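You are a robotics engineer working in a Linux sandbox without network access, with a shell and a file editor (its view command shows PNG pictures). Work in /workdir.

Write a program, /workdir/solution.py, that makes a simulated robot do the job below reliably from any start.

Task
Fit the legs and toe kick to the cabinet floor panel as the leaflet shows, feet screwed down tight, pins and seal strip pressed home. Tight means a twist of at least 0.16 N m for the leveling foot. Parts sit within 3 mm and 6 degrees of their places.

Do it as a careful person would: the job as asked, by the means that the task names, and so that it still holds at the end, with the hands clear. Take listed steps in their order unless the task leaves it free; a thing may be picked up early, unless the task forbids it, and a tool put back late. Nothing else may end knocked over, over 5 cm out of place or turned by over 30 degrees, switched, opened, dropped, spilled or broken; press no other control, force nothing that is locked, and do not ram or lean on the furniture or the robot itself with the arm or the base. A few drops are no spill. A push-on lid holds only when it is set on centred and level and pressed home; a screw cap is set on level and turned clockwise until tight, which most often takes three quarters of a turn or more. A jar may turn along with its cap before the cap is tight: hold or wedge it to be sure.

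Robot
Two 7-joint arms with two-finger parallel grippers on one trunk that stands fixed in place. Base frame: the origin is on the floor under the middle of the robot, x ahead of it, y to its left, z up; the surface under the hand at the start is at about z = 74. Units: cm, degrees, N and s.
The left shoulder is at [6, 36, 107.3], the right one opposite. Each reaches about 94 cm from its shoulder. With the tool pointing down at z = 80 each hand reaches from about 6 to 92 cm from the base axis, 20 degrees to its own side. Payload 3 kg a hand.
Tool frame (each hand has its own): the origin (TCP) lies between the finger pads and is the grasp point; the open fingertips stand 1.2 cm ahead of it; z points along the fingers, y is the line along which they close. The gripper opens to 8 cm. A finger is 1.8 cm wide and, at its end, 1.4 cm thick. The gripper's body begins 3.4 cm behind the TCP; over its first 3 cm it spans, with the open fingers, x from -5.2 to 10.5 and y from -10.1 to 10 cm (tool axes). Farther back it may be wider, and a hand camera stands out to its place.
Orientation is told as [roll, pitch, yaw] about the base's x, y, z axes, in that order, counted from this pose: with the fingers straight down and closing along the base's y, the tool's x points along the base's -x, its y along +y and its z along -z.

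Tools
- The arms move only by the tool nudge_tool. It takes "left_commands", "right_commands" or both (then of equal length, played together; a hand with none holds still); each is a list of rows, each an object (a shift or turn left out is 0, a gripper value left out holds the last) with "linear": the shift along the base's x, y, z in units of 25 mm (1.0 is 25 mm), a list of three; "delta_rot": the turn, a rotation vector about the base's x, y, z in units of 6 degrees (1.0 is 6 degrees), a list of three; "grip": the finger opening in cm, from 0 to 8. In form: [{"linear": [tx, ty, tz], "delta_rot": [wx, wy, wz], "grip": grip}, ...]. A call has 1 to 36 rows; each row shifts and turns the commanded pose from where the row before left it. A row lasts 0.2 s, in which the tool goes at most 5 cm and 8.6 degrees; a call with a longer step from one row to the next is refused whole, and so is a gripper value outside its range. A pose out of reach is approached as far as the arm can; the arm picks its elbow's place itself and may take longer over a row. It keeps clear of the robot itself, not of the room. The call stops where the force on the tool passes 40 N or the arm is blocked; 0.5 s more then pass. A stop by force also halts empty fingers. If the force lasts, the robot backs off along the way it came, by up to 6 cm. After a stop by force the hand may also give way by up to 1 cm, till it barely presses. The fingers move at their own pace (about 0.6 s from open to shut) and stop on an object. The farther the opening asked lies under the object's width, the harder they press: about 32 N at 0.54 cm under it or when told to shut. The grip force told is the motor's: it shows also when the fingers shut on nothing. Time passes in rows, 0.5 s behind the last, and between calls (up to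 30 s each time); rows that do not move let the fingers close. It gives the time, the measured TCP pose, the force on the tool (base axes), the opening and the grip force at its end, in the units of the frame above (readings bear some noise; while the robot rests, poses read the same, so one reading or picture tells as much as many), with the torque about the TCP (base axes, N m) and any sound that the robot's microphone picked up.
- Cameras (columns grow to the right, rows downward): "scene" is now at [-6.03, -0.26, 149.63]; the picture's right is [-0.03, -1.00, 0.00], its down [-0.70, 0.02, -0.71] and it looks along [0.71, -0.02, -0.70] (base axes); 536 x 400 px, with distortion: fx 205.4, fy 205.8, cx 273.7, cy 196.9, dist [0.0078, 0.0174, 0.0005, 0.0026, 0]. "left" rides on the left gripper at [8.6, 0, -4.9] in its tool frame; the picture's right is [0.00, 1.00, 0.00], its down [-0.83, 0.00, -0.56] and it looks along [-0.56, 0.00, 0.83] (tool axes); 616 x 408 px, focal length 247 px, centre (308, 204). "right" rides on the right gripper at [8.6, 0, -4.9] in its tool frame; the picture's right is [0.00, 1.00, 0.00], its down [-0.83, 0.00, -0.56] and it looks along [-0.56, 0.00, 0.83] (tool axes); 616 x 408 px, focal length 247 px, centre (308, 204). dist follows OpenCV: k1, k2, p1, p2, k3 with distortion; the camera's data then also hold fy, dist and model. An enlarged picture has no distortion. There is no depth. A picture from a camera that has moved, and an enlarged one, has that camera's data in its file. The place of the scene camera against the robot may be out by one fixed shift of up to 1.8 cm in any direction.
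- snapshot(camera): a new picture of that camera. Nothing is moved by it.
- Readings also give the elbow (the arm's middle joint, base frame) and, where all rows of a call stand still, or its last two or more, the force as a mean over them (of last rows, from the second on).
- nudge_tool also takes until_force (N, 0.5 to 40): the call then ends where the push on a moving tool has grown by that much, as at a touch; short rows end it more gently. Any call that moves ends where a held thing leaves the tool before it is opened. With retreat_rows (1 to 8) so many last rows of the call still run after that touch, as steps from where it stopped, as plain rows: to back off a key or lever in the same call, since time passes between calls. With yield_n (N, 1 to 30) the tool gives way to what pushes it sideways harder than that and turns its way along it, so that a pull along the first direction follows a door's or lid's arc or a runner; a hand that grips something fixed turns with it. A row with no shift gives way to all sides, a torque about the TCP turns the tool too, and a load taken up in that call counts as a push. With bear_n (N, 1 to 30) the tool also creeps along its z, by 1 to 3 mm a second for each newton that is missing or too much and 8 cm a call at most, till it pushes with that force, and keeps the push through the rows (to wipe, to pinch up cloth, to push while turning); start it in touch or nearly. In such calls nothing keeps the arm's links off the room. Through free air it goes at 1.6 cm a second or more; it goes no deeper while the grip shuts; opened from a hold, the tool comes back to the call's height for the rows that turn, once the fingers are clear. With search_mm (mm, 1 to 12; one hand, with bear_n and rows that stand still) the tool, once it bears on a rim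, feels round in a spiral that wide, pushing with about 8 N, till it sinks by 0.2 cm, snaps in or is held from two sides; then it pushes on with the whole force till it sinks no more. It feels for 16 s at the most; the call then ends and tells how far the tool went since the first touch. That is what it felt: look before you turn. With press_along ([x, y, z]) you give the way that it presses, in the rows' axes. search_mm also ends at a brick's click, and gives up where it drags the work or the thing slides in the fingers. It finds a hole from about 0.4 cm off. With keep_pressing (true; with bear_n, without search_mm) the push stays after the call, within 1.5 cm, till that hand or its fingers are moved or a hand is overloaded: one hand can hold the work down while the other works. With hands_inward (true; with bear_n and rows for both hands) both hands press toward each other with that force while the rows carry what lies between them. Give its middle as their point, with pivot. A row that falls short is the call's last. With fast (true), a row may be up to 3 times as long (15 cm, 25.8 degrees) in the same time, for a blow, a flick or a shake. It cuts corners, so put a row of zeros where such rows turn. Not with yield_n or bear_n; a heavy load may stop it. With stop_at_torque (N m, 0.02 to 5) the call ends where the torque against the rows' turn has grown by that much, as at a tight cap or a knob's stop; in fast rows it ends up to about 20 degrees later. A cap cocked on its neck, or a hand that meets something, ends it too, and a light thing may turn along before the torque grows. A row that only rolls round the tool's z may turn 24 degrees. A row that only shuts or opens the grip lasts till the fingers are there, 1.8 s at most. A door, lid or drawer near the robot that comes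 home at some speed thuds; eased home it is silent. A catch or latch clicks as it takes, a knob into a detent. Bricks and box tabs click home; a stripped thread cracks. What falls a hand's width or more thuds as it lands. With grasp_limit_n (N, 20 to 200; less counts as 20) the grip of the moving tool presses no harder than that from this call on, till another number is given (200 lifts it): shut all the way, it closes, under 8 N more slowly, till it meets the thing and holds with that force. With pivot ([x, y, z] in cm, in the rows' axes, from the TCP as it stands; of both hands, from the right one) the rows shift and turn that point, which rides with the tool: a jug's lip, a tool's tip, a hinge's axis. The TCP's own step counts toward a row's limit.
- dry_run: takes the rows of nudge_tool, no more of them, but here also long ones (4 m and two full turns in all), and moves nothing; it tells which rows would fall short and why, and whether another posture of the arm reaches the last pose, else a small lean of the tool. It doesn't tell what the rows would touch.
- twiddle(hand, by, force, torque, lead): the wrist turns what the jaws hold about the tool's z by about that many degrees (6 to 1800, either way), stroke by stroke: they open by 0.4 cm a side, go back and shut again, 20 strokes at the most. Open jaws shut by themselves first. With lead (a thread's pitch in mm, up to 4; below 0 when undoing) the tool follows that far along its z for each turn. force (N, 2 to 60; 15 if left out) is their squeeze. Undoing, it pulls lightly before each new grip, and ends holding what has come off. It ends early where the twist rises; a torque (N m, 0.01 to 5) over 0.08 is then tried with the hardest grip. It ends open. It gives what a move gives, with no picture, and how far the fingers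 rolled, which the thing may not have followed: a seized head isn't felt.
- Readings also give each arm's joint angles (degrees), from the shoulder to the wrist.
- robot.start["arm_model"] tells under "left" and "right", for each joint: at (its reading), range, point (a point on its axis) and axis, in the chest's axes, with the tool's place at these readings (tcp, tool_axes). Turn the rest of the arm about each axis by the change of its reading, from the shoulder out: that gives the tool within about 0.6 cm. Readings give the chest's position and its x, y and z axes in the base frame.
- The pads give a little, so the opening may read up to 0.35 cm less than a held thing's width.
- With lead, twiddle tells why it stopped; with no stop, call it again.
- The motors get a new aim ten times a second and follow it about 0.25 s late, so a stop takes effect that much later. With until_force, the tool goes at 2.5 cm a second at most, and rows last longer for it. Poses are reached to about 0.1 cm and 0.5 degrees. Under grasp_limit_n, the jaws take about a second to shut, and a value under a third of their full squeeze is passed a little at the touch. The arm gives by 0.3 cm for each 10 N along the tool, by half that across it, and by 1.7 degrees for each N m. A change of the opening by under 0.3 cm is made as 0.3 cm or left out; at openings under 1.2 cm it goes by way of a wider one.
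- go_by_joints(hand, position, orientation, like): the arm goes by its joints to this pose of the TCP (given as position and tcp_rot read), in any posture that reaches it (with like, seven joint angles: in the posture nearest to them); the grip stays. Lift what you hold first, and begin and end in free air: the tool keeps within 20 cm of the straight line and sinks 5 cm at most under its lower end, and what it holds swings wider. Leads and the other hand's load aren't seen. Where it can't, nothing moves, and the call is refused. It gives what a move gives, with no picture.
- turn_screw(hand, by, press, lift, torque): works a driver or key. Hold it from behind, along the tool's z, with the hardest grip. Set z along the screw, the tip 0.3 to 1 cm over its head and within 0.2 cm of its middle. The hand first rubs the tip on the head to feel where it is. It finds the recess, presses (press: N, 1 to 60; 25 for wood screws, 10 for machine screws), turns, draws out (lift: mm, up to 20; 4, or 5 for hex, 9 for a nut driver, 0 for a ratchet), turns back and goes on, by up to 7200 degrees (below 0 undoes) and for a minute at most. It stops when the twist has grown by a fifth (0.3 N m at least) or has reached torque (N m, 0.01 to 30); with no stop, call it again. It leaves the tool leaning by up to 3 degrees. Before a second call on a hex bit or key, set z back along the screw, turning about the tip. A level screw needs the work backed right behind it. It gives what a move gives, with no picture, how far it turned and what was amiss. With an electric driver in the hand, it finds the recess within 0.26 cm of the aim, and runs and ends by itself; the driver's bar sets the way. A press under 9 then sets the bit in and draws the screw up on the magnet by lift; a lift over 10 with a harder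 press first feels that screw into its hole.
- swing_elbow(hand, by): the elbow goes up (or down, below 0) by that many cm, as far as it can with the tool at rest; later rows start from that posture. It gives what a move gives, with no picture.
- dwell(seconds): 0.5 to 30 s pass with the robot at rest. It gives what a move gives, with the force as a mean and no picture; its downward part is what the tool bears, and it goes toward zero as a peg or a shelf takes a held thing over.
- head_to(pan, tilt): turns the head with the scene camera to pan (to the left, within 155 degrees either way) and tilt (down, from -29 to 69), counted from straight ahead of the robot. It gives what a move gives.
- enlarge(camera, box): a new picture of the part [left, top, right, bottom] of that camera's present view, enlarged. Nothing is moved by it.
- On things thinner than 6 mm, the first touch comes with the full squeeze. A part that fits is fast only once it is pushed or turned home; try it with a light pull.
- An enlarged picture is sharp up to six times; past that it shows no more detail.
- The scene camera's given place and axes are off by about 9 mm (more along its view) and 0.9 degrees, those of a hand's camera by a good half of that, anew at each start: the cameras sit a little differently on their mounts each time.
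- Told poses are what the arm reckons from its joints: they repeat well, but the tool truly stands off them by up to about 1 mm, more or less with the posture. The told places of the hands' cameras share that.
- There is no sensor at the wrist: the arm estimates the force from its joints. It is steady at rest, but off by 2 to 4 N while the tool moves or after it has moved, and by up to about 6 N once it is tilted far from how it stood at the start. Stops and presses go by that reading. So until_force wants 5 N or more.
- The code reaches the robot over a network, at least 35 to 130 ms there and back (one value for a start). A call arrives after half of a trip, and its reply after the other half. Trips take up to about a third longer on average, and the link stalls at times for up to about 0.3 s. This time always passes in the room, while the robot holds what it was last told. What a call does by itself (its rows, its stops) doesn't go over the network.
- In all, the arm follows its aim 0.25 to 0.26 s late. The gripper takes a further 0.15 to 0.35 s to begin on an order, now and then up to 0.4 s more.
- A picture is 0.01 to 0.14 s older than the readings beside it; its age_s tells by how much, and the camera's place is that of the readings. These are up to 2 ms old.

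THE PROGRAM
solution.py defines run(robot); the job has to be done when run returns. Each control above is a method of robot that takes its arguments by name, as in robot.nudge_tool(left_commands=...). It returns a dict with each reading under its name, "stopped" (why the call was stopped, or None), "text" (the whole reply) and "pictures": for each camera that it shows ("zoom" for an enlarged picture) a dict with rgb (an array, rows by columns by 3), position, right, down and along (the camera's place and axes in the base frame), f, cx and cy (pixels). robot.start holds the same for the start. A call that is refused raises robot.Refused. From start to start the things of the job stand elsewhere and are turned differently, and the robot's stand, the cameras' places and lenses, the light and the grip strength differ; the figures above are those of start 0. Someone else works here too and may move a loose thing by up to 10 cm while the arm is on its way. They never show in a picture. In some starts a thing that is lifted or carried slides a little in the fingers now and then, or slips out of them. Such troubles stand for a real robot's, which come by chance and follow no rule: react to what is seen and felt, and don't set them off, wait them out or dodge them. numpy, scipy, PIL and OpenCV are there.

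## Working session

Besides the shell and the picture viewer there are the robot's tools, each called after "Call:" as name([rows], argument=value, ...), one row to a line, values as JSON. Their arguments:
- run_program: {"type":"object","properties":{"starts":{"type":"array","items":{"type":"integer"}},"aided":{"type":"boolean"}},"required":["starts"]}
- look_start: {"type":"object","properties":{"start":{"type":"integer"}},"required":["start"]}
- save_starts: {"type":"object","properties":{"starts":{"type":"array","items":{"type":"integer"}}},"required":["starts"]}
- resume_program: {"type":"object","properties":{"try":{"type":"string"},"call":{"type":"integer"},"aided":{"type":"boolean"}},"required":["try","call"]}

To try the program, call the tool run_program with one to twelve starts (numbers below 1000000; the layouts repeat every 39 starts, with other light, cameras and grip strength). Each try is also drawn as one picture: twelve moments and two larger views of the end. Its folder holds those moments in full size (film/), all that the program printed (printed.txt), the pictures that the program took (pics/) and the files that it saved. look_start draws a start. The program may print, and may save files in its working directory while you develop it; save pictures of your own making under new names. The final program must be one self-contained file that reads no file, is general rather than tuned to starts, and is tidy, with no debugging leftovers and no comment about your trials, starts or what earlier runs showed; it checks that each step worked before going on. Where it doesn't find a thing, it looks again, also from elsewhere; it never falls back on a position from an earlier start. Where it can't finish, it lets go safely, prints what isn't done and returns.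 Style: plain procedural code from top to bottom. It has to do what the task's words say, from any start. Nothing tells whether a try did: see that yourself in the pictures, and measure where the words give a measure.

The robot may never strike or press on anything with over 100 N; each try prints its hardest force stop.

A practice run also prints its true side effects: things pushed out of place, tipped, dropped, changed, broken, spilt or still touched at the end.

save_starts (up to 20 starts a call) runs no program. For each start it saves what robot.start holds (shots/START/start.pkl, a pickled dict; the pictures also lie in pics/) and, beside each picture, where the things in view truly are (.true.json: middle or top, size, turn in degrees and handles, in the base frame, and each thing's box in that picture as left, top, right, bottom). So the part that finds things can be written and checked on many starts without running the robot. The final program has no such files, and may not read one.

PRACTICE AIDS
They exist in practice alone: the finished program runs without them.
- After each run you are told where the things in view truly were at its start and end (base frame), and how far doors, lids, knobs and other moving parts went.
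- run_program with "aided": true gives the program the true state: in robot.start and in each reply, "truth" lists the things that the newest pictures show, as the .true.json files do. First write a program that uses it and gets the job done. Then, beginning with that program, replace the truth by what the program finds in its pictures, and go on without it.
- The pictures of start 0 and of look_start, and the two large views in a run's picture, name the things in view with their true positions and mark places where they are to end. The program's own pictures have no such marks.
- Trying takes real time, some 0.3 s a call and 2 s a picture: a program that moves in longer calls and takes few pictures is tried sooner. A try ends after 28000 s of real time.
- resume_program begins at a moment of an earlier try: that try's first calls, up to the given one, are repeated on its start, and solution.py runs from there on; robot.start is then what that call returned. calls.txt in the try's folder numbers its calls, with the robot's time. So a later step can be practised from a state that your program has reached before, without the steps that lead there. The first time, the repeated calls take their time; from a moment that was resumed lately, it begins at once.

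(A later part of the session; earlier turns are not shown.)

```bash
cd /workdir && cat src/e_find.py src/f_plan.py src/h_main.py src/dev_hooks.py src/x_resume.py
```

```text
def add(kind, pose, state='loose'):
    STATE['things'].append(dict(kind=kind, pose=pose, state=state, barred=[], missed=[]))
    return STATE['things'][-1]


def standing_poses(kind, level, yaws):
    return [shift(z=level) @ turn(z=yaw) @ resting(kind, (0, 0, -1)) for yaw in yaws]


def search_panel(view):
    poses = standing_poses('panel', TABLE, np.arange(-30, 31, 2.0))
    fits = [fit('panel', pose, [view], [0.5, 0.5, 0.6, 0.6, 0.6, 1])
            for pose in guesses('panel', [view], (52, 90, -18, 18), poses, 8)]
    return max(fits, key=lambda f: f[1], default=(None, 0.0))


def calibrate(hand):
    """Finds how the camera truly sits on the hand, from views of the panel at several turns of the wrist."""
    marks = np.array([[x, y, 0] for x, y in BIG_HOLES])
    for spot in ([60, 6], [68, 14], [54, -4]):
        travel(hand, posture([spot[0], spot[1] * SIDE[hand], 99], 0), 8)
        STATE['cast'].pop(hand, None)
        view = look(hand)
        panel, score = search_panel(view)
        log('panel first', score)  #DEV
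        if score < 0.5:
            continue
        seen = [(view['told'], apply(inv(view['camera']) @ panel, marks))]
        values = np.r_[np.zeros(6), panel[:3, 3] - STATE['offset'][hand], heading(panel[:3, 0])]

        def misfit(v):
            mount, holes = shift(*v[:3]) @ turn(*v[3:6]), apply(shift(*v[6:9]) @ turn(z=v[9]), marks)
            return np.r_[np.ravel([apply(told @ mount, points) - holes for told, points in seen]), 0.05 * v[:6]]

        for yaw, pitch in ((45, 0), (0, -18), (-70, 0), (-95, 30), (-160, 28), (-160, 0)):
            aim = panel[:3, 3] + [-3, 2 * SIDE[hand], 0]
            travel(hand, viewpoint(hand, aim, yaw * SIDE[hand], pitch, 28))
            view = look(hand)
            pose, score = fit('panel', panel, [view], [0.5, 0.5, 0.4, 0.5, 0.5, 0.7])
            log('panel view', yaw, pitch, round(score, 2), read(hand, 'joint angles'))  #DEV
            if score > 0.45:
                seen.append((view['told'], apply(inv(view['camera']) @ pose, marks)))
                values = least_squares(misfit, values, loss='soft_l1', f_scale=0.05).x
                STATE['mount'][hand] = shift(*values[:3]) @ turn(*values[3:6])
                panel = shift(*(values[6:9] + STATE['offset'][hand])) @ turn(z=values[9])
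        errors = abs(misfit(values)[:-6]).reshape(len(seen), -1).mean(1)
        log('calibration', hand, values, errors)  #DEV
        if (errors < 0.08).sum() >= 6:
            known = things('panel') or [add('panel', shift(z=TABLE + 1.8 - panel[2, 3]) @ panel, 'fixed')]
            offset = known[0]['pose'][:3, 3] - values[6:9]
            STATE['offset'][hand] = offset if norm(offset[:2]) < 0.8 else offset * UP
            return
    raise RuntimeError('the panel was not found')


def blockers_for(*parts):
    """The other things that can hide these parts."""
    return solids_of([t for t in things() if t['state'] != 'lost' and not any(t is part for part in parts)])


def overlaps(kind, pose, standing):
    """Whether a part at this pose would take up room that another part has."""
    points = apply(pose, 0.8 * MODELS[kind]['skin'] + 0.2 * MODELS[kind]['middle'])
    return any(((planes[:, :3] @ points.T + planes[:, 3:]).max(0) < 0).mean() > 0.12
               for t in standing if t['kind'] in GRASPS and t['state'] != 'lost'
               for planes in placed_solids([planes_of(MODELS[t['kind']]['corners'])], t['pose']))


def discover(kind, views, region, poses, wanted, tilt=0.3):
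    """Looks for parts of a kind that are not yet known, and adds up to so many of them."""
    doubt = [0.25, 0.25, 0.07 + 0.03 * tilt, tilt, tilt, max(min(15 / MODELS[kind]['radius'], 5), tilt)]
    trials = [pose for pose in guesses(kind, views, region, poses, 60) if not overlaps(kind, pose, things())]
    found = []
    while trials and len(found) < wanted:
        blockers = blockers_for()
        fits = sorted((fit(kind, pose, views, doubt, blockers) for pose in trials[:14]), key=lambda f: -f[1])
        pose, score = max([fit(kind, pose, views, doubt, blockers) for pose, _ in fits[:3]] + fits[:1],
                          key=lambda f: f[1])
        log('discover', kind, desc(pose), score, len(trials))  #DEV
        if score < SURE or overlaps(kind, pose, things()):
            trials = trials[14:]
            continue
        middle = apply(pose, MODELS[kind]['middle']) - apply(level_pose(pose), MODELS[kind]['middle'])
        found.append(add(kind, shift(*middle[:2], poses[0][2, 3] - pose[2, 3]) @ level_pose(pose)))
        trials = [pose for pose in trials if not overlaps(kind, pose, found)]
    return found


SURE = 0.4


def views_of(hand, point, turns, distance=31):
    views = []
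    withdraw(OTHER[hand])
    for ahead, yaw, pitch in turns:
        travel(hand, viewpoint(hand, point + [ahead, 0, 0], yaw * SIDE[hand], pitch, distance), None if hand in STATE['held'] else 8)
        views.append(look(hand))
    return views


# For each hand: its kinds of part, how many, how high their lowest points stand, and their likely turns.
STOCK = dict(left=[('socket', 4, 1.5, range(0, 360, 12)), ('pin', 4, 0.8, [0]), ('leg', 4, 0, range(0, 90, 15))],
             right=[('foot', 4, 0.6, [0]), ('clip', 2, 0, range(0, 360, 12)),
                    ('seal', 1, 0, np.arange(66, 115, 1.5)), ('board', 1, 0.6, np.arange(66, 115, 1.5))])


def survey(hand):
    """Finds the parts on one hand's side of the bench, and what they stand in; gives the views."""
    side, views = SIDE[hand], []
    for turns in ([(-8, 0, 0), (8, 0, 0), (0, -100, 10)], [(-4, 50, 0), (6, -150, 25)], [(-8, -60, 0), (12, -30, -15)]):
        views += views_of(hand, np.array([74, 31 * side, TABLE + 2]), turns)
        for kind, count, height, yaws in STOCK[hand]:
            if len(things(kind)) < count:
                discover(kind, views[-3:], (48, 102, *sorted([8 * side, 52 * side])),
                         standing_poses(kind, TABLE + height, yaws), count - len(things(kind)))
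        if all(len(things(kind)) == count for kind, count, _, _ in STOCK[hand]):
            return views
    for kind, count, _, _ in STOCK[hand]:
        if not things(kind):
            raise RuntimeError(f'no {kind} was found')
        for _ in range(count - len(things(kind))):
            add(kind, shift(74, 31 * side, TABLE), 'lost')
    return views


def note_fixtures(views):
    """Adds the trays and the board's rest, which lie under their parts, and the leaflet on its stand."""
    sockets, feet = [np.array([t['pose'][:3, 3] for t in things(kind, state='loose')]) * [1, 1, 0]
                     for kind in ('socket', 'foot')]
    across = np.mean([t['pose'][:3, 1] for t in things('socket', state='loose')], 0)
    add('socket tray', shift(*sockets.mean(0)) @ turn(z=heading(across)) @ shift(2.8, -1.15, TABLE), 'fixed')
    spokes = feet - feet.mean(0)
    yaw = np.degrees(np.angle(-((spokes[:, 0] + 1j * spokes[:, 1]) ** 4).sum())) / 4
    add('foot tray', shift(*feet.mean(0)) @ turn(z=yaw) @ shift(z=TABLE), 'fixed')
    add('rest', things('board')[0]['pose'] @ shift(z=-0.6), 'fixed')
    poses = [shift(z=TABLE) @ turn(z=yaw) @ resting('leaflet', (0, -1, 0)) for yaw in np.arange(-20, 21, 2.0)]
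    fits = [fit('leaflet', pose, views, [0.5, 0.5, 0.1, 0.1, 0.5, 1], blockers_for())
            for pose in guesses('leaflet', views, (92, 112, -25, 25), poses, 10)]
    log('leaflet', [(desc(p), round(s, 2)) for p, s in sorted(fits, key=lambda f: -f[1])[:2]])  #DEV
    if fits:
        add('leaflet', max(fits, key=lambda f: f[1])[0], 'fixed')


# ---------------------------------------------------------------- choosing a grasp

ANY = range(0, 360, 15)
RING = [a for a in ANY if 50 < a % 180 < 130]

# Where a part may be held: a point in it, its width there, the directions in which the fingers may close
# (from the part's x), and how far above that point the tool's centre may stand. The best come first.
GRASPS = {
    'socket': [((0, 0, 1.6), 4.15, ANY, (0.4, 0.7, 0)), ((0, 0, 0.25), 4.76, (90, 270), (0, 0.5))],
    'pin': [((0, 0, 0.6), 1.5, ANY, (0.8, 0.95)), ((0, 0, 1.0), 1.5, ANY, (0.9, 0))],
    'leg': [((0, 0, 6.2), 3.2, ANY, (0, 0.6)), ((0, 0, 4.8), 3.2, ANY, (0.2,)), ((0, 0, 2.9), 3.2, ANY, (0.2,))],
    'clip': [((0, 0, 0.6), 4.3, RING, (0.85, 1.1, 0)), ((0.575, 0, 0.6), 5.45, (0, 180), (0.85, 1.1, 0))],
    'foot': [((0, 0, 0.7), 4.75, ANY, (0.75, 1.0, 0))],
    'board': [((0, 0, 7.2), 1.6, (0, 180), (0.2, 0.6, 0.9))],
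    'seal': [((0, y, 0.6), 2.1, (0, 180), (0.85, 1.1, 1.35)) for y in (0, 3, -3)],
}
PITCHES = (0, 12, -12, 24, -24, 34, -34, 41, -41, 45, -45, 49, -49, 54, -54)
HOVER = 4.5


def grasps_of(kind, pose):
    """All ways to hold a part that lies in this pose: cost, the tool's pose in the part's frame, width."""
    up, options = pose[2, :3], []
    for rank, (centre, width, directions, lifts) in enumerate(GRASPS[kind]):
        level = heading(up) + 90
        start = wrap(level, 15) if abs(up[2]) < 0.99 and len(directions) > 2 else 0
        for direction in directions:
            closing = turn(z=start + direction)[:3, 0]
            if abs(closing @ up) > 0.14:
                continue
            ahead = unit((up @ closing) * closing - up)
            upright = np.eye(4)
            upright[:3, :3] = np.c_[np.cross(closing, ahead), closing, ahead]
            options += [(0.4 * rank + 0.2 * k + abs(pitch) / 25 + 2 * abs(closing @ up),
                         shift(*(centre - lift * ahead)) @ upright @ turn(y=pitch), width)
                        for k, lift in enumerate(lifts) for pitch in PITCHES]
    return sorted(options, key=lambda option: option[0])


def hindrance(hand, pose, opening, room, memo):
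    """What it costs to come down to a tool pose with the fingers this far open; more than 9 cannot be done."""
    key = (hand, opening, id(room), (pose.round(2) + 0.0).tobytes())
    if key not in memo:
        cost = max(strain(hand, pose), strain(hand, shift(z=HOVER) @ pose))
        if opening not in memo:
            memo[opening] = hand_shape(opening)
        gaps = []
        for lift in (0, 1.0, 2.5, HOVER):
            if cost < 9:
                gaps.append(clearance(shift(z=lift) @ pose, memo[opening], room))
                cost += 99 * (gaps[-1] < 0.1)
        memo[key] = cost + (max(0, 1 - min(gaps[1:])) if cost < 9 else 0)
    return memo[key]


def ways_to_take(hand, kind, pose, room, memo):
    """Yields the grasps of a part that the hand can come down to: least cost, cost, grasp, width, opening."""
    alone = room_of([dict(kind=kind, pose=pose)])
    for least, grasp, width in grasps_of(kind, pose):
        for extra, cost in ((1.4, 0), (0.8, 0.5)):
            cost += hindrance(hand, pose @ grasp, width + extra, room, memo)
            if cost < 9 and all(clearance(shift(z=lift) @ pose @ grasp, hand_shape(width + gap), alone) > 0.08
                                for lift, gap in ((0, 0.3), (0, extra), (1.0, extra), (2.5, extra))):
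                yield least, least + cost, grasp, width, width + extra
                break


def best_move(hand, takes, pose, goals, room, memo, barred=()):
    """The cheapest grasp and goal (cost, pose of the part) with which a part can be taken and put there."""
    best = dict(cost=9.0)
    for least, cost, grasp, width, opening in takes:
        if least >= best['cost']:
            break
        roll = wrist_state(hand, pose @ grasp)[1]
        cost += abs(roll - read(hand, 'joint angles')[6]) / 700
        cost += sum(penalty for other, penalty in barred if norm(other - pose @ grasp) < 0.35)
        for index, (extra, goal) in enumerate(goals):
            total = cost + extra + abs(wrist_state(hand, goal @ grasp)[1] - roll) / 500
            if total < best['cost']:
                total += hindrance(hand, goal @ grasp, width + 0.8, room, memo)
            if total < best['cost']:
                best = dict(cost=total, hand=hand, grasp=grasp, width=width, opening=opening, goal=goal, index=index)
    return best if 'hand' in best else None


# ---------------------------------------------------------------- the job

STEPS = [*product(['socket', 'pin'], range(4)), *product(['leg'], (3, 2, 1, 0)), ('clip', 2), ('clip', 3),
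         *product(['foot'], (2, 3, 0, 1)), ('board', None), ('seal', None)]
CORNERS = {0: 'near left ', 1: 'near right ', 2: 'far left ', 3: 'far right ', None: ''}


def get_ready():
    """Calibrates both hand cameras and finds all the parts."""
    views = []
    STATE['things'] = []
    for hand in HANDS[::-1]:
        STATE['offset'][hand], STATE['mount'][hand] = np.zeros(3), np.eye(4)
        withdraw(OTHER[hand])
        calibrate(hand)
        views += views_of(hand, np.array([88, 8 * SIDE[hand], TABLE + 6]), [(0, 0, -15)]) + survey(hand)[2:3]
    note_fixtures(views)


def steps_left():
    return [(kind, corner) for kind, corner in STEPS if not things(kind, state='fitted', corner=corner, done=True)]


def check_clips():
    for hand, corner in (('left', 2), ('right', 3)):
        clip = on_panel('clip', corner)
        for _ in range(3):
            views = views_of(hand, apply(clip['pose'], [3, 0, 2]), [(0, -80, 10)], 20)
            if not (refit_work(views) and seen_in_place(clip, views)):
                inspect(clip)
            if abs(spin_of(clip)) < 4.5:
                break
            square_clip(clip, hand)


def do_step(kind, corner):
    for part in things(state='lost'):
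        find_again(part)
    for part in things(kind, state='loose', adopted=False):
        if on_panel(kind, corner) is None:
            adopt(part, corner)
    if on_panel(kind, corner) is None:
        if (kind, corner) not in STEPS[:2] and panel()['pose'][0, 3] > 63.6 and not things('leg', state='fitted'):
            pull_panel()
        if kind == 'board':
            check_clips()
        set_in(min(things(kind, state='loose'),
                   key=lambda t: t['pose'][0, 3] + 0.3 * abs(t['pose'][1, 3]) - 100 * t.get('strayed', 0)), corner)
    if on_panel(kind, corner):
        finish(on_panel(kind, corner))


def lift_clear(hand):
    """Lets go of what a hand holds and lifts it clear; an arm that has stretched through is bent again."""
    if hand in STATE['held']:
        let_go(hand, state='lost')
    if tool(hand)[2, 3] < 93:
        glide(hand, shift(z=93 - tool(hand)[2, 3]) @ tool(hand))
    if read(hand, 'joint angles')[3] < 27:
        call('go_by_joints', hand=hand, position=list(rest_pose(hand)[:3, 3]), orientation=[0, 0, 0],
             like=[0, -20, 0, 135, 0, 65, 0])


def succeeds(action, *arguments):
    """Does an action; tells whether it went through, and prints what went wrong if not."""
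    try:
        action(*arguments)
    except (RuntimeError, STATE['robot'].Refused) as trouble:
        print(trouble)
        log('TROUBLE', trouble)  #DEV
        return False
    return True


def free_hands():
    for hand in HANDS:
        if hand in STATE['held']:
            succeeds(put_aside, hand)
        succeeds(lift_clear, hand)


def run(robot):
    STATE.update(robot=robot, reading=robot.start)
    for hand in HANDS:
        STATE['bias'][hand] = (camera_of(robot.start['pictures'][hand]) @ inv(MOUNT))[:3, 3] - read(hand, 'position')
        STATE['offset'][hand] = np.zeros(3)
    ready = any(succeeds(get_ready) for _ in range(3))
    tries = dict.fromkeys(STEPS, 0)
    while ready and steps_left() and tries[steps_left()[0]] < 7:
        step = steps_left()[0]
        checkpoint('%s%s_%d' % (*step, tries[step]))  #DEV
        tries[step] += 1
        if not succeeds(do_step, *step):
            free_hands()
    for hand in HANDS:
        succeeds(withdraw, hand)
    log('real', time.time() - DEV['t0'], 'cpu', time.process_time(), 'left', steps_left())  #DEV
    missing = ', '.join(CORNERS[corner] + kind for kind, corner in steps_left())
    print(f'Not done: {missing}.' if missing else 'Done.')


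DEV = dict(log=open('log.txt', 'w'), views=0, calls=0, truth={}, save=True, t0=time.time())  #DEV
np.set_printoptions(precision=3, suppress=True, linewidth=220)  #DEV
def log(*a):  #DEV
    t = STATE['reading']['time'] if STATE['reading'] else 0  #DEV
    print('[%d %.0f]' % (DEV['calls'], t), *[round(x, 3) if isinstance(x, float) else x for x in a], file=DEV['log'], flush=True)  #DEV
def desc(T): return '%s yaw %.1f lean %.1f' % (T[:3, 3].round(2), heading(T[:3, 0]), lean_of(T))  #DEV
def dev_call(name, arguments, reply):  #DEV
    DEV['calls'] += 1  #DEV
    if 'truth' in reply: DEV['truth'] = reply['truth']  #DEV
    if name in ('nudge_tool', 'twiddle', 'dwell'):  #DEV
        hand = arguments.get('hand') or ('left' if 'left_commands' in arguments else 'right')  #DEV
        extra = {k: str(v).split('; the commanded')[0].replace('the force on the tool changed by as much as was asked', 'FORCE') for k, v in reply.items() if not k.startswith(('left_', 'right_', 'chest', 'head', 'stopped in', 'left joints', 'right joints')) and k not in ('text', 'time', 'pictures', 'truth') and v}  #DEV
        opts = {k: v for k, v in arguments.items() if not k.endswith('commands')}  #DEV
        log('    .', hand[0], len(arguments.get(hand + '_commands', [])), opts or '', tool(hand)[:3, 3].round(2), read(hand, 'tcp_rot'), 'F', read(hand, 'contact_force'), 'g', read(hand, 'opening'), read(hand, 'finger_force'), extra or '')  #DEV
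def dev_view(hand, picture, view):  #DEV
    DEV['views'] += 1; view['id'] = DEV['views']  #DEV
    log('    view', view['id'], hand, picture['f'])  #DEV
    if DEV['save']: pickle.dump(dict(picture=dict(picture, rgb=cv2.imencode('.png', picture['rgb'])[1]), camera=view['camera'], cast=STATE['cast'][hand], fingers=view['fingers'], tool=view['tool'], told=view['told'], truth=DEV['truth'], things=[dict(kind=t['kind'], pose=t['pose'], state=t['state']) for t in things()]), open('v%03d.pkl' % view['id'], 'wb'))  #DEV
def checkpoint(name):  #DEV
    log('CHECKPOINT', name, 'call', DEV['calls'])  #DEV
    pickle.dump(({k: v for k, v in STATE.items() if k not in ('robot', 'reading')}, DEV['calls']), open('cp_%s.pkl' % name, 'wb'))  #DEV
def truth_of(part):  #DEV
    c = middle_of(part); T = DEV['truth']  #DEV
    t = min(T, key=lambda t: norm(np.array(t['centre']) - c)) if T else None  #DEV
    return t and (t['name'], t['centre'], t['yaw'], t['tilt'], t['foot_top_z'])  #DEV
def resume(robot):  #DEV
    if 'RESUME' not in globals(): return False  #DEV
    import base64  #DEV
    state, DEV['calls'] = pickle.loads(base64.b64decode(RESUME)); DEV['views'] = 200  #DEV
    STATE.update(state); STATE.update(robot=robot, reading=robot.start)  #DEV
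    if 'left_position' not in robot.start: call('dwell', seconds=0.5)  #DEV
    return True  #DEV

_run = run
def run(robot):
    global get_ready
    resume(robot)
    bias = dict(STATE['bias']); offset = dict(STATE['offset'])
    for t in things(): t.setdefault('barred', []); t.setdefault('missed', [])
    def get_ready(): STATE['bias'], STATE['offset'] = bias, offset
    class R:
        Refused = robot.Refused
        start = dict(STATE['reading'], pictures={h: dict(position=[0,0,0], right=[1,0,0], down=[0,1,0], along=[0,0,1]) for h in HANDS})
        def __getattr__(self, n): return getattr(robot, n)
    _run(R())
```

```bash
cd /workdir && sed -n 1,290p src/g_steps.py
```

```text
# ---------------------------------------------------------------- where the parts belong

# For each kind: the hand that fits it, how far above its place it first meets its mate, and the heights above
# its place at which the fingers may let it go.
FITTING = dict(socket=('left', 1.1, [0]), pin=('left', 1.8, [0.45, 0.95]), leg=('left', 1.7, [0]),
               clip=('right', 5.5, [0.8, 1.3, 2.0]), foot=('right', 2.0, [0]), board=('right', 2.05, [0]),
               seal=('right', 0.9, [0]))
MATES = dict(socket='panel', pin='socket', leg='socket', clip='leg', foot='leg', board='clip', seal='board')


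def panel():
    return things('panel')[0]


def move_panel(pose):
    """Takes note that the panel, with all that is on it, now lies at this pose."""
    change = pose @ inv(panel()['pose'])
    for thing in [panel(), *things(state='fitted')]:
        thing['pose'] = change @ thing['pose']


def on_panel(kind, corner=None):
    return next(iter(things(kind, state='fitted', corner=corner)), None)


def place_of(kind, corner=None):
    base = panel()['pose']
    if kind == 'seal':
        return level_pose(on_panel('board')['pose']) @ shift(z=7.4)
    if kind == 'board':
        return base @ shift(11.53)
    x, y = BIG_HOLES[corner]
    if kind == 'clip':
        return base @ shift(x, y, 2.2)
    offsets = dict(socket=shift(), pin=shift(TAB, 0, 0.5), leg=shift(z=0.5), foot=shift(z=7.7))
    return base @ shift(x, y) @ turn(z=-90 * np.sign(y)) @ offsets[kind]


def spin_of(part):
    """How far a fitted socket or clip has to be turned about its axis to point the right way."""
    return wrap(heading(place_of(part['kind'], part['corner'])[:3, 0]) - heading(part['pose'][:3, 0]))


# ---------------------------------------------------------------- keeping track of the parts

def refit(thing, views, doubt):
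    """Fits a known thing to views anew; tells whether it was seen at its place."""
    fitter = fit_closely if thing['kind'] in LONG else fit
    pose, score = fitter(thing['kind'], thing['pose'], views, doubt, blockers_for(thing))
    log('refit', thing['kind'], 'by', (pose[:3, 3] - thing['pose'][:3, 3]), rotation_of(pose @ inv(thing['pose'])).round(1), 'score', score)  #DEV
    seen = score > 0.3 and norm(pose[:3, 3] - thing['pose'][:3, 3]) < 1.2
    if seen:
        thing['pose'] = pose
    return seen


def refit_work(views):
    """Fits the panel and all that is on it as one body; tells whether it was seen."""
    group = [(t['kind'], t['pose'], blockers_for(t)) for t in [panel(), *things(state='fitted')]]
    pivot = panel()['pose'][:3, 3]
    fits = [fit_group(group, pivot, views, [0.2, 0.2, 0.07, 0, 0, 0.7])]
    if fits[0][1] < 0.45:
        fits.append(fit_group(group, pivot, views, [0.7, 0.7, 0.07, 0, 0, 2.0]))
    motion, score = max(fits, key=lambda f: f[1])
    log('refit work by', apply(motion, pivot) - pivot, rotation_of(motion).round(1), 'score', score, len(fits))  #DEV
    if score > 0.33:
        move_panel(level_pose(motion @ panel()['pose']))
    return score > 0.33


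def find_work(hand):
    """Looks for the panel afresh."""
    for yaw in (0, -50, 40):
        views = views_of(hand, np.array([68, 0, TABLE + 2]), [(0, yaw, 0)], 34)
        pose, score = search_panel(views[0])
        if score > 0.35:
            move_panel(shift(z=TABLE + 1.8 - pose[2, 3]) @ level_pose(pose))
            if refit_work(views):
                return
    raise RuntimeError('the panel was not found again')


def refit_held(hand, views):
    """Measures how the held part sits in the fingers. It slides most readily downward, and turns between the pads."""
    part, pose = STATE['held'][hand], tool(hand)
    sideways = unit(np.cross(pose[:3, 1], UP))
    axes = np.c_[sideways, pose[:3, 1], np.cross(sideways, pose[:3, 1])]
    doubt = [0.2, 0.15, 0.2, 0.5, 1.0, 0.7] if part['kind'] in LONG else [0.04, 0.03, 0.15, 0.3, 0.6, 2.0]
    group = [(part['kind'], part['pose'], blockers_for(part))]
    fits = [fit_group(group, pose[:3, 3], views, doubt, axes)]
    if fits[0][1] < 0.45:
        motion, score = fit_group(group, pose[:3, 3], views, 4 * np.array(doubt), axes)
        fits.append((motion, score - 0.05))
    motion, score = max(fits, key=lambda f: f[1])
    log('held', part['kind'], 'by', apply(inv(pose) @ motion, pose[:3, 3]), rotation_of(inv(pose) @ motion @ pose).round(1), 'score', score, len(fits))  #DEV
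    if score > 0.25:
        part['pose'] = motion @ part['pose']
        part['grip'] = inv(pose) @ part['pose']


def seen_in_place(part, views):
    """Whether a fitted part is seen fully down in its place. Notes how a socket or clip has spun there."""
    kind, place = part['kind'], part['pose']
    doubt = [0.15, 0.15, 0.2, 0.5, 0.5, 0.5] if kind in LONG else [0.04, 0.04, 0.2, 0.2, 0.2, 2.5]
    spins = kind in ('socket', 'clip')
    pose, score = (fit if kind == 'leg' else fit_closely)(kind, place, views, doubt, blockers_for(part), (0, 0, 0))
    error = inv(place_of(kind, part['corner'])) @ pose
    log('in place', kind, part['corner'], desc(error), 'score', score, truth_of(part))  #DEV
    if score < 0.3 or abs(error[2, 3]) > 0.38 or norm(error[:2, 3]) > 0.3 or lean_of(error) > 4:
        return False
    if spins or kind in LONG:
        part['pose'] = place @ turn(z=heading((inv(place) @ pose)[:3, 0])) if spins else level_pose(pose)
    return True


def supports(region):
    """The heights of the surfaces on which a part can lie, each with its share of a region (x0, x1, y0, y1)."""
    found = [(TABLE, region)]
    for thing in things('panel') + things('socket tray') + things('foot tray'):
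        corners = apply(thing['pose'], MODELS[thing['kind']]['corners'])
        low, high = np.maximum(corners.min(0)[:2], region[::2]), np.minimum(corners.max(0)[:2], region[1::2])
        if (high - low > 1).all():
            found.append((corners[:, 2].max(), (low[0], high[0], low[1], high[1])))
    return found


def search_round(part, views, centre, reach):
    """The best pose and score for a lost part near a point, among all the ways in which it can have come to lie."""
    kind, last = part['kind'], part['pose']
    region = (centre[0] - reach, centre[0] + reach, centre[1] - reach, centre[1] + reach)
    step = np.clip(70 / MODELS[kind]['radius'], 3, 20)
    lying = [turn(z=yaw) @ pose for pose in (resting(kind, down) for down in DOWNS[kind])
             for yaw in yaws_of(kind, pose, step)]
    trials = [shift(z=-drop) @ last for drop in np.arange(0, middle_of(part)[2] - TABLE, 0.5)]
    trials += guesses(kind, views, region, [shift(*-middle_of(part)[:2]) @ pose for pose in trials], 12)
    for level, share in supports(region):
        trials += guesses(kind, views, share, [shift(z=level) @ pose for pose in lying], 30)
    trials = [pose for pose in trials if not overlaps(kind, pose, others(part))]
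    blockers, lean = blockers_for(part), min(16 / MODELS[kind]['radius'], 6)
    doubt = np.array([0.3, 0.3, 0.2, lean, lean, lean])

    def best(fits, count):
        rated = [(pose, score - 0.05 * sum(norm(apply(pose, MODELS[kind]['middle']) - miss) < 0.8
                                           for miss in part['missed']))
                 for pose, score in fits if not overlaps(kind, pose, others(part))]
        return sorted(rated, key=lambda f: -f[1])[:count]

    fits = best([fit(kind, pose, views, doubt, blockers) for pose in trials], 6)
    fits = best([fit(kind, pose, views, doubt, blockers) for pose, _ in fits], 2) + fits[:1]
    fits = best([fit_closely(kind, pose, views, 0.5 * doubt, blockers) for pose, _ in fits], 3)
    log('search', kind, len(trials), [(desc(p), round(float(s), 2)) for p, s in fits])  #DEV
    return fits[0] if fits else (None, 0.0)


def find_again(part):
    """Looks for a part that was dropped or moved: first round its last place, then all over the bench."""
    last, best = middle_of(part), (None, 0.0)
    spots = sorted(product((60, 82), (-31, 0, 31)), key=lambda spot: norm(spot - last[:2]))
    for index, spot in enumerate([last[:2], *spots, last[:2]]):
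        hand = 'left' if spot[1] + 8 * SIDE[FITTING[part['kind']][0]] > 0 else 'right'
        turns = [(0, 0, 0), (0, -75, 10), (0, 50, 0)] if index < 7 else [(0, -35, 20), (0, -140, 25), (0, 20, -20)]
        views = views_of(hand, np.r_[spot, TABLE + 2], turns, 25 if index % 7 == 0 else 31)
        refit_work(views)
        best = max(best, search_round(part, views, spot, 12 if index % 7 == 0 else 18), key=lambda f: f[1])
        if best[1] > 0.5 - 0.02 * index:
            part.update(pose=best[0], state='loose', strayed=True)
            log('found again', part['kind'], desc(part['pose']), best[1], truth_of(part))  #DEV
            return
    raise RuntimeError(f"the {part['kind']} was not found again")


# ---------------------------------------------------------------- taking a part and letting it go

def choose(part, goals, hands, pose=None):
    """How to take a part to one of its goals, with the first of the hands that can; None if there is no way."""
    memo, room = {}, room_of(others(part))
    barred, pose = part['barred'], part['pose'] if pose is None else pose
    for hand in hands:
        for _ in range(6):
            move = best_move(hand, ways_to_take(hand, part['kind'], pose, room, memo), pose, goals, room, memo, barred)
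            if move is None:
                break
            stops = [shift(z=lift) @ end @ move['grasp'] for end in (pose, move['goal']) for lift in (HOVER, 0)]
            log('choose', part['kind'], hand, 'cost', move['cost'], numbers_of(hand, stops[1]).round(1), numbers_of(hand, stops[3]).round(1), 'open', move['opening'])  #DEV
            if max(stop[2, 2] for stop in stops) < -0.98 or arm_can(hand, stops):
                return move
            barred.append((stops[1], 9.0))
    return None


def take(part, move):
    """Looks at a part from just above and, if it lies where it was, takes it and lifts it."""
    hand, kind = move['hand'], part['kind']
    withdraw(OTHER[hand])
    travel(hand, shift(z=HOVER) @ part['pose'] @ move['grasp'], move['opening'])
    turning = min(12 / MODELS[kind]['radius'], 3)
    height, leaning = (0.1, turning / 2) if part.get('strayed') else (0.04, turning / 12)
    if not refit(part, [look(hand)], [0.2, 0.2, height, leaning, leaning, turning]):
        part['state'] = 'lost'
        part['missed'].append(middle_of(part))
        raise RuntimeError(f'the {kind} is not where it was')
    target = part['pose'] @ move['grasp']
    if not step_to(hand, shift(z=1.6) @ target, 1.0, until_force=12):
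        step_to(hand, target, 0.5, until_force=10)
    width = set_grip(hand, 0) if error_of(hand, target) < 0.35 else 0
    if not -0.45 < width - move['width'] < 0.25:
        set_grip(hand, move['opening'])
        glide(hand, shift(z=HOVER) @ tool(hand))
        part['state'] = 'lost'
        part['barred'].append((target, 1.0))
        part['missed'].append(middle_of(part))
        raise RuntimeError(f'the {kind} did not come to lie between the fingers')
    grip = inv(tool(hand)) @ part['pose']
    grip[1, 3] -= (grip @ move['grasp'])[1, 3]
    part.update(grip=grip, width=width, state='held', snaps=STATE['snaps'], adopted=False)
    STATE['held'][hand] = part
    glide(hand, shift(z=2.5) @ tool(hand), 0.8)


def holding_at(hand, pose, height=0.0):
    """The tool's pose with the held part so far above a pose."""
    return shift(z=height) @ pose @ inv(STATE['held'][hand]['grip'])


def height_over(hand, pose):
    return tool(hand)[2, 3] - holding_at(hand, pose)[2, 3]


def let_go(hand, **features):
    part = STATE['held'].pop(hand)
    part.update({'pose': tool(hand) @ part['grip'], 'hand': hand, **features})
    if read(hand, 'opening') < part['width'] + 0.6:
        set_grip(hand, part['width'] + 0.9)
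    glide(hand, shift(z=HOVER) @ tool(hand), 1.5)


def free_spots(part):
    """The places on the panel and the bench that have the most room round them."""
    rated = []
    for x, y in product(range(58, 80, 3), range(-42, 43, 3)):
        over_panel = int(abs(apply(inv(panel()['pose']), [x, y, 0])[:2]).max() < 10)
        point = np.array([x, y, TABLE + 1.8 * over_panel])
        gaps = [(planes @ [*point + 0.5 * UP, 1]).max()
                for _, _, solids in solids_of(others(part, *[panel()] * over_panel)) for planes in solids]
        rated.append((min(*gaps, 9) - norm(point[:2] - [65, 0]) / 40, point))
    spots = []
    for _, point in sorted(rated, key=lambda r: -r[0]):
        if len(spots) < 4 and all(norm(point - spot) > 7 for spot in spots):
            spots.append(point)
    return spots


def places_to_rest(part, downs):
    return [(0.3 * k, shift(*spot) @ turn(z=yaw) @ resting(part['kind'], down))
            for k, spot in enumerate(free_spots(part)) for down in downs for yaw in range(0, 360, 30)]


def set_down(hand, goal):
    travel(hand, holding_at(hand, goal, 2.5))
    step_to(hand, holding_at(hand, goal, -0.4), 0.3, until_force=7)
    let_go(hand, state='lost')


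def put_aside(hand):
    """Sets the held part down where there is room."""
    part, memo, room = STATE['held'][hand], {}, room_of(others())
    glide(hand, shift(z=2) @ tool(hand), 1.0, until_force=15)
    places = places_to_rest(part, [-(tool(hand) @ part['grip'])[2, :3]])
    _, goal = min(places, key=lambda p: p[0] + hindrance(hand, holding_at(hand, p[1]), part['width'] + 0.8, room, memo)
                  + abs(numbers_of(hand, holding_at(hand, p[1]))[3] - here(hand)[3]) / 200)
    set_down(hand, goal)


def turn_over(part, goals, hands):
    """Lays a part that cannot go straight to a goal so that it can, or so that it is nearer to upright."""
    kind = part['kind']
    downs = [down for down in DOWNS[kind] if -down[2] > part['pose'][2, 2] + 0.3 and down in STEADY[kind]]
    places = places_to_rest(part, [*downs, -part['pose'][2, :3]])
    places = [(cost + 1.5 * (1 - pose[2, 2]), pose) for cost, pose in places]
    first = None
    for _ in range(12):
        move = choose(part, places, hands)
        first = first or move
        if move is None or choose(part, goals, hands, move['goal']):
            break
        places = [(cost, pose) for cost, pose in places if norm(pose - move['goal']) > 0.8]
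    else:
        move = None
```

```bash
cd /workdir && sed -n 290,540p src/g_steps.py; cat dev/off2.py dev/ed.py dev/show.sh dev/build.py
```

```text
        move = None
    move = move or first
    if move is None:
        raise RuntimeError(f'the {kind} lies where no hand can take it')
    take(part, move)
    set_down(move['hand'], move['goal'])


# ---------------------------------------------------------------- setting a part in its place

def views_along(hand):
    """Views of the toe kick from one end and from aslant, by the hand that is free."""
    point, views = apply(place_of('board'), [-0.8, 7 * SIDE[hand], 6]), []
    for yaw, pitch in ((-45, -22), (-90, -24)):
        travel(hand, viewpoint(hand, point, yaw * SIDE[hand], pitch, 29), 8)
        views.append(look(hand))
    return views


def line_up(hand, corner, yaw):
    """Holds the part just over its place, measures both, and gives the pose that it is to go to."""
    kind = STATE['held'][hand]['kind']

    def goal():
        swing = -spin_of(on_panel('socket', corner)) if kind == 'pin' else 0
        return place_of(kind, corner) @ shift(-TAB) @ turn(z=swing) @ shift(TAB) @ turn(z=yaw)

    aside = shift(0.7 * (kind == 'board'))
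    travel(hand, holding_at(hand, goal() @ aside, FITTING[kind][1] + (0.9 if kind in LONG else 1.8)))
    views = views_along(OTHER[hand]) if kind in LONG else [look(hand)]
    refit_held(hand, views)
    if not refit_work(views):
        find_work(OTHER[hand] if kind in LONG else hand)
        return None
    if kind in ('pin', 'seal'):
        seen_in_place(on_panel('socket', corner) if kind == 'pin' else on_panel('board'), views)
    return goal()


def lower(hand, goal, entry, stop):
    """Lowers the held part into its mate until it is stop above its goal, feeling for the way in if it catches."""
    for height, pace, force in ((entry + 0.7, 1.0, 12), (entry + 0.25, 0.4, 10), (stop - 0.15, 0.25, 9)):
        if height < height_over(hand, goal):
            step_to(hand, holding_at(hand, goal, height), pace, until_force=force)
    log('lowered', tool(hand)[:3, 3] - holding_at(hand, goal)[:3, 3], rotation_of(tool(hand) @ inv(holding_at(hand, goal))).round(1))  #DEV
    if height_over(hand, goal) > max(stop + 0.2, entry - 0.7):
        play(hand, [{}] * 5, bear_n=10, search_mm=4, press_along=[0, 0, -1])
        log('searched', tool(hand)[:3, 3] - holding_at(hand, goal)[:3, 3])  #DEV
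    return height_over(hand, goal) < stop + 0.3


def lower_pin(hand, goal, corner, stop):
    """Sets the pin's tip in the socket's tab, swings the tab over the panel's hole with it, and lowers it."""
    socket = on_panel('socket', corner)
    axis, spin = shift(*socket['pose'][:3, 3]), spin_of(socket)
    log('spin', spin)  #DEV
    if abs(spin) < 1.2:
        return lower(hand, goal, 1.8, stop)
    if not lower(hand, goal, 1.8, 1.52):
        return False
    swings = [axis @ turn(z=angle) @ inv(axis) for angle in np.linspace(0, spin, int(abs(spin) / 4) + 2)[1:]]
    play(hand, rows_for(tool(hand), [swing @ tool(hand) for swing in swings]), until_force=12)
    socket['pose'] = swings[-1] @ socket['pose']
    return lower(hand, swings[-1] @ goal, 1.3, stop)


def lower_board(hand, goal):
    """Brings the board's face up to the tongues and slides it down them, so that its brackets go over them."""
    for aside, height in ((0.6, 2.6), (-0.15, 2.5), (-0.15, 1.2), (0, -0.15)):
        step_to(hand, holding_at(hand, goal @ shift(aside), height), 0.25, until_force=8)
        log('board', aside, height, tool(hand)[:3, 3] - holding_at(hand, goal)[:3, 3], rotation_of(tool(hand) @ inv(holding_at(hand, goal))).round(1))  #DEV
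        if height_over(hand, goal) > max(height, 0) + 0.35:
            return False
    return True


def lower_seal(hand, goal):
    for height, pace in ((1.4, 0.4), (1.1, 0.3), (-0.4, 0.15)):
        step_to(hand, holding_at(hand, goal, height), pace, until_force=14)
        log('seal', height, tool(hand)[:3, 3] - holding_at(hand, goal)[:3, 3], rotation_of(tool(hand) @ inv(holding_at(hand, goal))).round(1))  #DEV
    return height_over(hand, goal) < 1.0


def screw_down(hand):
    """Turns the foot until it is tight, and tells whether it got so."""
    for _ in range(4):
        stopped = call('twiddle', hand=hand, by=1800, force=20, torque=0.3, lead=4)['stopped']
        if stopped:
            return 'torque' in stopped
    return False


def insert(hand, corner, yaw, stop):
    """Lines the held part up and puts it into its mate; tells whether it went in."""
    kind = STATE['held'][hand]['kind']
    goal, entry = line_up(hand, corner, yaw), FITTING[kind][1]
    if goal is None:
        return False
    if kind == 'pin':
        return lower_pin(hand, goal, corner, stop)
    if kind in LONG:
        return (lower_board if kind == 'board' else lower_seal)(hand, goal)
    return lower(hand, goal, entry, 1.55 if kind == 'foot' else stop)


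def set_in(part, corner):
    """Takes a part to its place and leaves it there."""
    kind = part['kind']
    first, _, stops = FITTING[kind]
    hands = [first, OTHER[first]]
    ways = [(0.6 * k, stop, yaw) for k, stop in enumerate(stops) for yaw in range(0, 360, SYMMETRY[kind] or 15)]
    goals = [(cost, place_of(kind, corner) @ shift(z=stop) @ turn(z=yaw)) for cost, stop, yaw in ways]
    move = choose(part, goals, hands)
    if move is None:
        turn_over(part, goals, hands)
        return
    take(part, move)
    hand, (_, stop, yaw) = move['hand'], ways[move['index']]
    if not any(insert(hand, corner, yaw, stop) for _ in range(3)):
        put_aside(hand)
        for mate in things(MATES[kind], state='fitted'):
            if corner in (None, mate['corner']):
                inspect(mate, at_hand=False)
        raise RuntimeError(f'the {kind} did not go into its place')
    tight = kind == 'foot' and screw_down(hand)
    let_go(hand, state='fitted', corner=corner, done=False, tight=tight, pose=place_of(kind, corner) @ turn(z=yaw))


def easiest(point, yaws, opening, hands):
    """The hand, and its pose at a point with one of these turns, that comes down most easily."""
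    memo, room = {}, room_of(others())
    ways = [(hindrance(hand, shift(z=0.4) @ pose, opening, room, memo) + 2 * rank
             + abs(numbers_of(hand, pose)[3] - here(hand)[3]) / 300, hand, pose)
            for rank, hand in enumerate(hands) for pose in (posture(point, yaw) for yaw in yaws)]
    return min(ways, key=lambda way: way[0])[1:]


def press(hand, pose, force):
    """Presses down with the shut fingers to a tool pose; tells how far above it they come to rest."""
    withdraw(OTHER[hand])
    if read(hand, 'opening') > 0.3:
        set_grip(hand, 0)
    travel(hand, shift(z=2.5) @ pose)
    step_to(hand, shift(z=1.0) @ pose, 0.5, until_force=10)
    step_to(hand, shift(z=-0.3 - 0.03 * force) @ pose, 0.15, until_force=force)
    height = tool(hand)[2, 3] - pose[2, 3]
    log('pressed', force, height)  #DEV
    glide(hand, shift(z=2.5) @ pose)
    return height


def press_home(part, spots):
    """Presses on spots of a part's top, harder if no snap is heard; tells whether it is fully down at all of them."""
    place, hands = place_of(part['kind'], part['corner']), [part['hand'], OTHER[part['hand']]]
    yaws = heading(place[:3, 0]) + np.array([0, 180, 20, -20, 160, 200, 90, -90])
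    for force in (24, 38):
        heights = [press(*easiest(apply(place, spot) + 1.2 * UP, yaws, 0, hands), force) for spot in spots]
        if STATE['snaps'] > part['snaps'] and max(heights) < 0.45:
            return True
    return max(np.abs(heights)) < 0.35


def tighten(foot):
    """Takes hold of a foot that stands in its leg and screws it down; tells whether it got tight."""
    hand, pose = easiest(apply(foot['pose'], [0, 0, 1.45]), range(0, 360, 30), 6.2, HANDS[::-1])
    withdraw(OTHER[hand])
    travel(hand, shift(z=HOVER) @ pose, 6.2)
    step_to(hand, pose, 0.8, until_force=10)
    foot.update(tight=screw_down(hand), hand=hand, pose=place_of('foot', foot['corner']))
    glide(hand, shift(z=HOVER) @ tool(hand), 1.5)
    return foot['tight']


def square_clip(clip, hand):
    """Turns a clip on its leg by shutting the fingers on its tongue where the tongue ought to be."""
    place = place_of('clip', clip['corner'])
    _, pose = easiest(apply(place, [3.5, 0, 4.0]), heading(place[:3, 0]) + np.array([0, 180]), 7.5, [hand])
    withdraw(OTHER[hand])
    travel(hand, shift(z=HOVER) @ pose, 7.5)
    step_to(hand, pose, 0.6, until_force=10)
    set_grip(hand, 2.05)
    set_grip(hand, 4)
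    glide(hand, shift(z=HOVER) @ pose, 1.5)
    clip['pose'] = place


def inspect(part, at_hand=True):
    """Looks whether a fitted part sits in its place: from where the hand is, and if in doubt from two more sides."""
    hand = part['hand']
    for first in (True, False):
        if first and part['kind'] in LONG:
            withdraw('right')
            views = views_along('left')
        elif first and at_hand:
            views = [look(hand)]
        else:
            turns = [(0, -30, -12), (0, -110, 15)] if first else [(0, 10, 0), (0, -70, 10)]
            views = views_of(hand, middle_of(part), turns, 22)
        if refit_work(views) and seen_in_place(part, views):
            return
    part['state'] = 'lost'
    raise RuntimeError(f"the {part['kind']} does not sit in its place")


def finish(part):
    """Presses home what has to be pressed, and makes sure that the part is as it should be."""
    kind, fast = part['kind'], True
    if kind == 'foot':
        fast = part['tight'] or tighten(part)
    if kind in ('pin', 'seal'):
        fast = press_home(part, [(0, y, 1.2) for y in ((0, -11, 11) if kind == 'seal' else (0,))])
    inspect(part)
    if not fast:
        raise RuntimeError(f'the {kind} is not fast')
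    part['done'] = True


def adopt(part, corner):
    """Counts a part as set in its place if that is where it was found again."""
    kind, place = part['kind'], place_of(part['kind'], corner)
    error = inv(place) @ part['pose']
    highest = dict(pin=1.1, foot=2.1, seal=0.7).get(kind, 0.38)
    askew = kind in ('socket', 'clip', 'board') and abs(heading(error[:3, 0])) > 40
    if norm(error[:2, 3]) < 0.3 and -0.4 < error[2, 3] < highest and lean_of(error) < 6 and not askew:
        height = max(error[2, 3], 0) if kind == 'foot' else 0
        part.update(state='fitted', corner=corner, done=False, tight=False, adopted=True, hand=FITTING[kind][0],
                    pose=place @ shift(z=height) @ turn(z=heading(error[:3, 0])))


def pull_panel():
    """Draws the panel near by its two near sockets, so that either hand reaches all of its holes."""
    for corner, hand in enumerate(HANDS):
        def hold(height):
            return posture(apply(place_of('socket', corner), [0, 0, 2 + height]), -90 * SIDE[hand])

        travel(hand, hold(HOVER), 5.8)
        if not refit_work([look(hand)]) or step_to(hand, hold(0), 1.0, until_force=12):
            raise RuntimeError('the panel could not be taken by its sockets')
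    call('nudge_tool', left_commands=[dict(grip=0)], right_commands=[dict(grip=0)])
    start = panel()['pose']
    goal, yaw = shift(62.6, 0, start[2, 3]), heading(start[:3, 0])
    motions = [shift(*(start + s * (goal - start))[:3, 3]) @ turn(z=yaw * (1 - s)) @ inv(start)
               for s in np.linspace(0, 1, 25)[1:]]
    call('nudge_tool', **{f'{hand}_commands': rows_for(tool(hand), [m @ tool(hand) for m in motions]) for hand in HANDS})
    move_panel(goal)
    call('nudge_tool', left_commands=[dict(grip=5.6)], right_commands=[dict(grip=5.6)])
    call('nudge_tool', **{f'{hand}_commands': [dict(linear=[0, 0, 0.7])] * 4 for hand in HANDS})
    withdraw('right')
    if not refit_work([look('left')]):
        find_work('left')
# offline: all sources + checkpoint + fake reading
import sys, glob, os, pickle
os.chdir('/tmp')
for n in ('a_geo','b_vis','c_search','d_arm','e_find','f_plan','g_steps','dev_hooks','h_main'):
    exec(compile(open('/workdir/src/%s.py'%n).read(), '/workdir/src/%s.py'%n, 'exec'), globals())
DEV['log']=sys.stdout; DEV['save']=False
def fake_reading():
    r=dict(time=0.0)
    for h in HANDS:
        r.update({h+'_position':[48,38*SIDE[h],103], h+'_tcp_rot':[0,0,0], h+'_joint angles':[0]*7, h+'_opening':8.0, h+'_contact_force':[0,0,0], h+'_finger_force':0})
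    return r
def load_cp(path):
    s,n=pickle.load(open('/workdir/runs/'+path,'rb')); STATE.update(s); STATE['reading']=fake_reading()
def loadv(run, n):
    d=pickle.load(open('/workdir/runs/%s/v%03d.pkl'%(run,n),'rb')); p=dict(d['picture']); p['rgb']=cv2.imdecode(p['rgb'],1)
    v=make_view(p,d['camera'],d['cast'],d['fingers']); v.update(raw=p['rgb'],tool=d['tool'],told=d['told'],truth=d['truth'],things=d['things']); return v
def overlay(v, items, size=420, label=''):
    us = [contour(MODELS[k], T, v) for k,T in items]
    allp = np.vstack([u[1] for u in us])
    if len(allp)==0: return np.zeros((size,size,3),np.uint8)
    c = (allp.min(0)+allp.max(0))/2; h = (allp.max(0)-allp.min(0)).max()/2*1.15+4
    s = size/(2*h); A = np.array([[s,0,size/2-s*c[0]],[0,s,size/2-s*c[1]]])
    im = cv2.warpAffine(v['raw'], A, (size,size), flags=cv2.INTER_CUBIC)
    im = (255*(im/255.)**0.6).astype(np.uint8)
    for P,uv,n,w,rim in us:
        for q,r in zip(uv,rim):
            cv2.circle(im, tuple(np.rint((A@[*q,1])*8).astype(int)), 8, (0,255,0) if r else (0,200,255), -1, cv2.LINE_AA, 3)
    cv2.putText(im,label,(3,14),0,0.45,(255,0,255),1)
    return im
def tile(ims, cols, out='/tmp/m.png'):
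    h = max(i.shape[0] for i in ims); w = max(i.shape[1] for i in ims)
    M = np.zeros((h*((len(ims)+cols-1)//cols), w*cols, 3), np.uint8)
    for k,i in enumerate(ims): M[k//cols*h:k//cols*h+i.shape[0], k%cols*w:k%cols*w+i.shape[1]] = i
    cv2.imwrite(out, M[...,::-1])
import re
def vid(run, call):
    for l in open('/workdir/runs/%s/log.txt'%run):
        m=re.match(r'\[(\d+) \d+\]\s+view (\d+)',l)
        if m and int(m[1])==call: return int(m[2])
def sub(p, old, new, n=1):
    s=open(p).read(); assert s.count(old)>=1, (p, old); s=s.replace(old,new) if n==0 else s.replace(old,new,n); open(p,'w').write(s)
def between(p, a, b, new):
    s=open(p).read(); i=s.index(a); j=s.index(b,i); open(p,'w').write(s[:i]+new+s[j:])
A,B,C,D,E_,F,G,H=['/workdir/src/%s.py'%n for n in ('a_geo','b_vis','c_search','d_arm','e_find','f_plan','g_steps','h_main')]
show () 
{ 
    awk -v a=$2 -v b=$3 '/^\[[0-9]+ /{n=substr($1,2)+0; on=(n>=a&&n<=b)} on' runs/$1/log.txt | grep -v '^\(left\|right\|chest\|head\|time\)' | cut -c1-${4:-210}
}
import sys, re, os, base64
# usage: build.py main_file [final] [resume=runs/xxx/cp_name.pkl]
order = ['a_geo', 'b_vis', 'c_search', 'd_arm', 'e_find', 'f_plan', 'g_steps']
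text = ''.join(open('/workdir/src/%s.py' % n).read() for n in order)
final = 'final' in sys.argv
if not final: text += open('/workdir/src/dev_hooks.py').read()
for n in sys.argv[1:]:
    if n.startswith('resume='):
        import pickle
        data = open('/workdir/' + n[7:], 'rb').read(); print('resume at call', pickle.loads(data)[1])
        text += '\nRESUME = %r\n' % base64.b64encode(data).decode() + open('/workdir/src/x_resume.py').read()
    elif n != 'final': text += open('/workdir/src/%s.py' % n).read()
if final: text = ''.join(l for l in text.splitlines(True) if not l.rstrip().endswith('#DEV'))
open('/workdir/solution.py', 'w').write(text)
compile(text, 'solution.py', 'exec'); print(len(text.splitlines()), 'lines')
```

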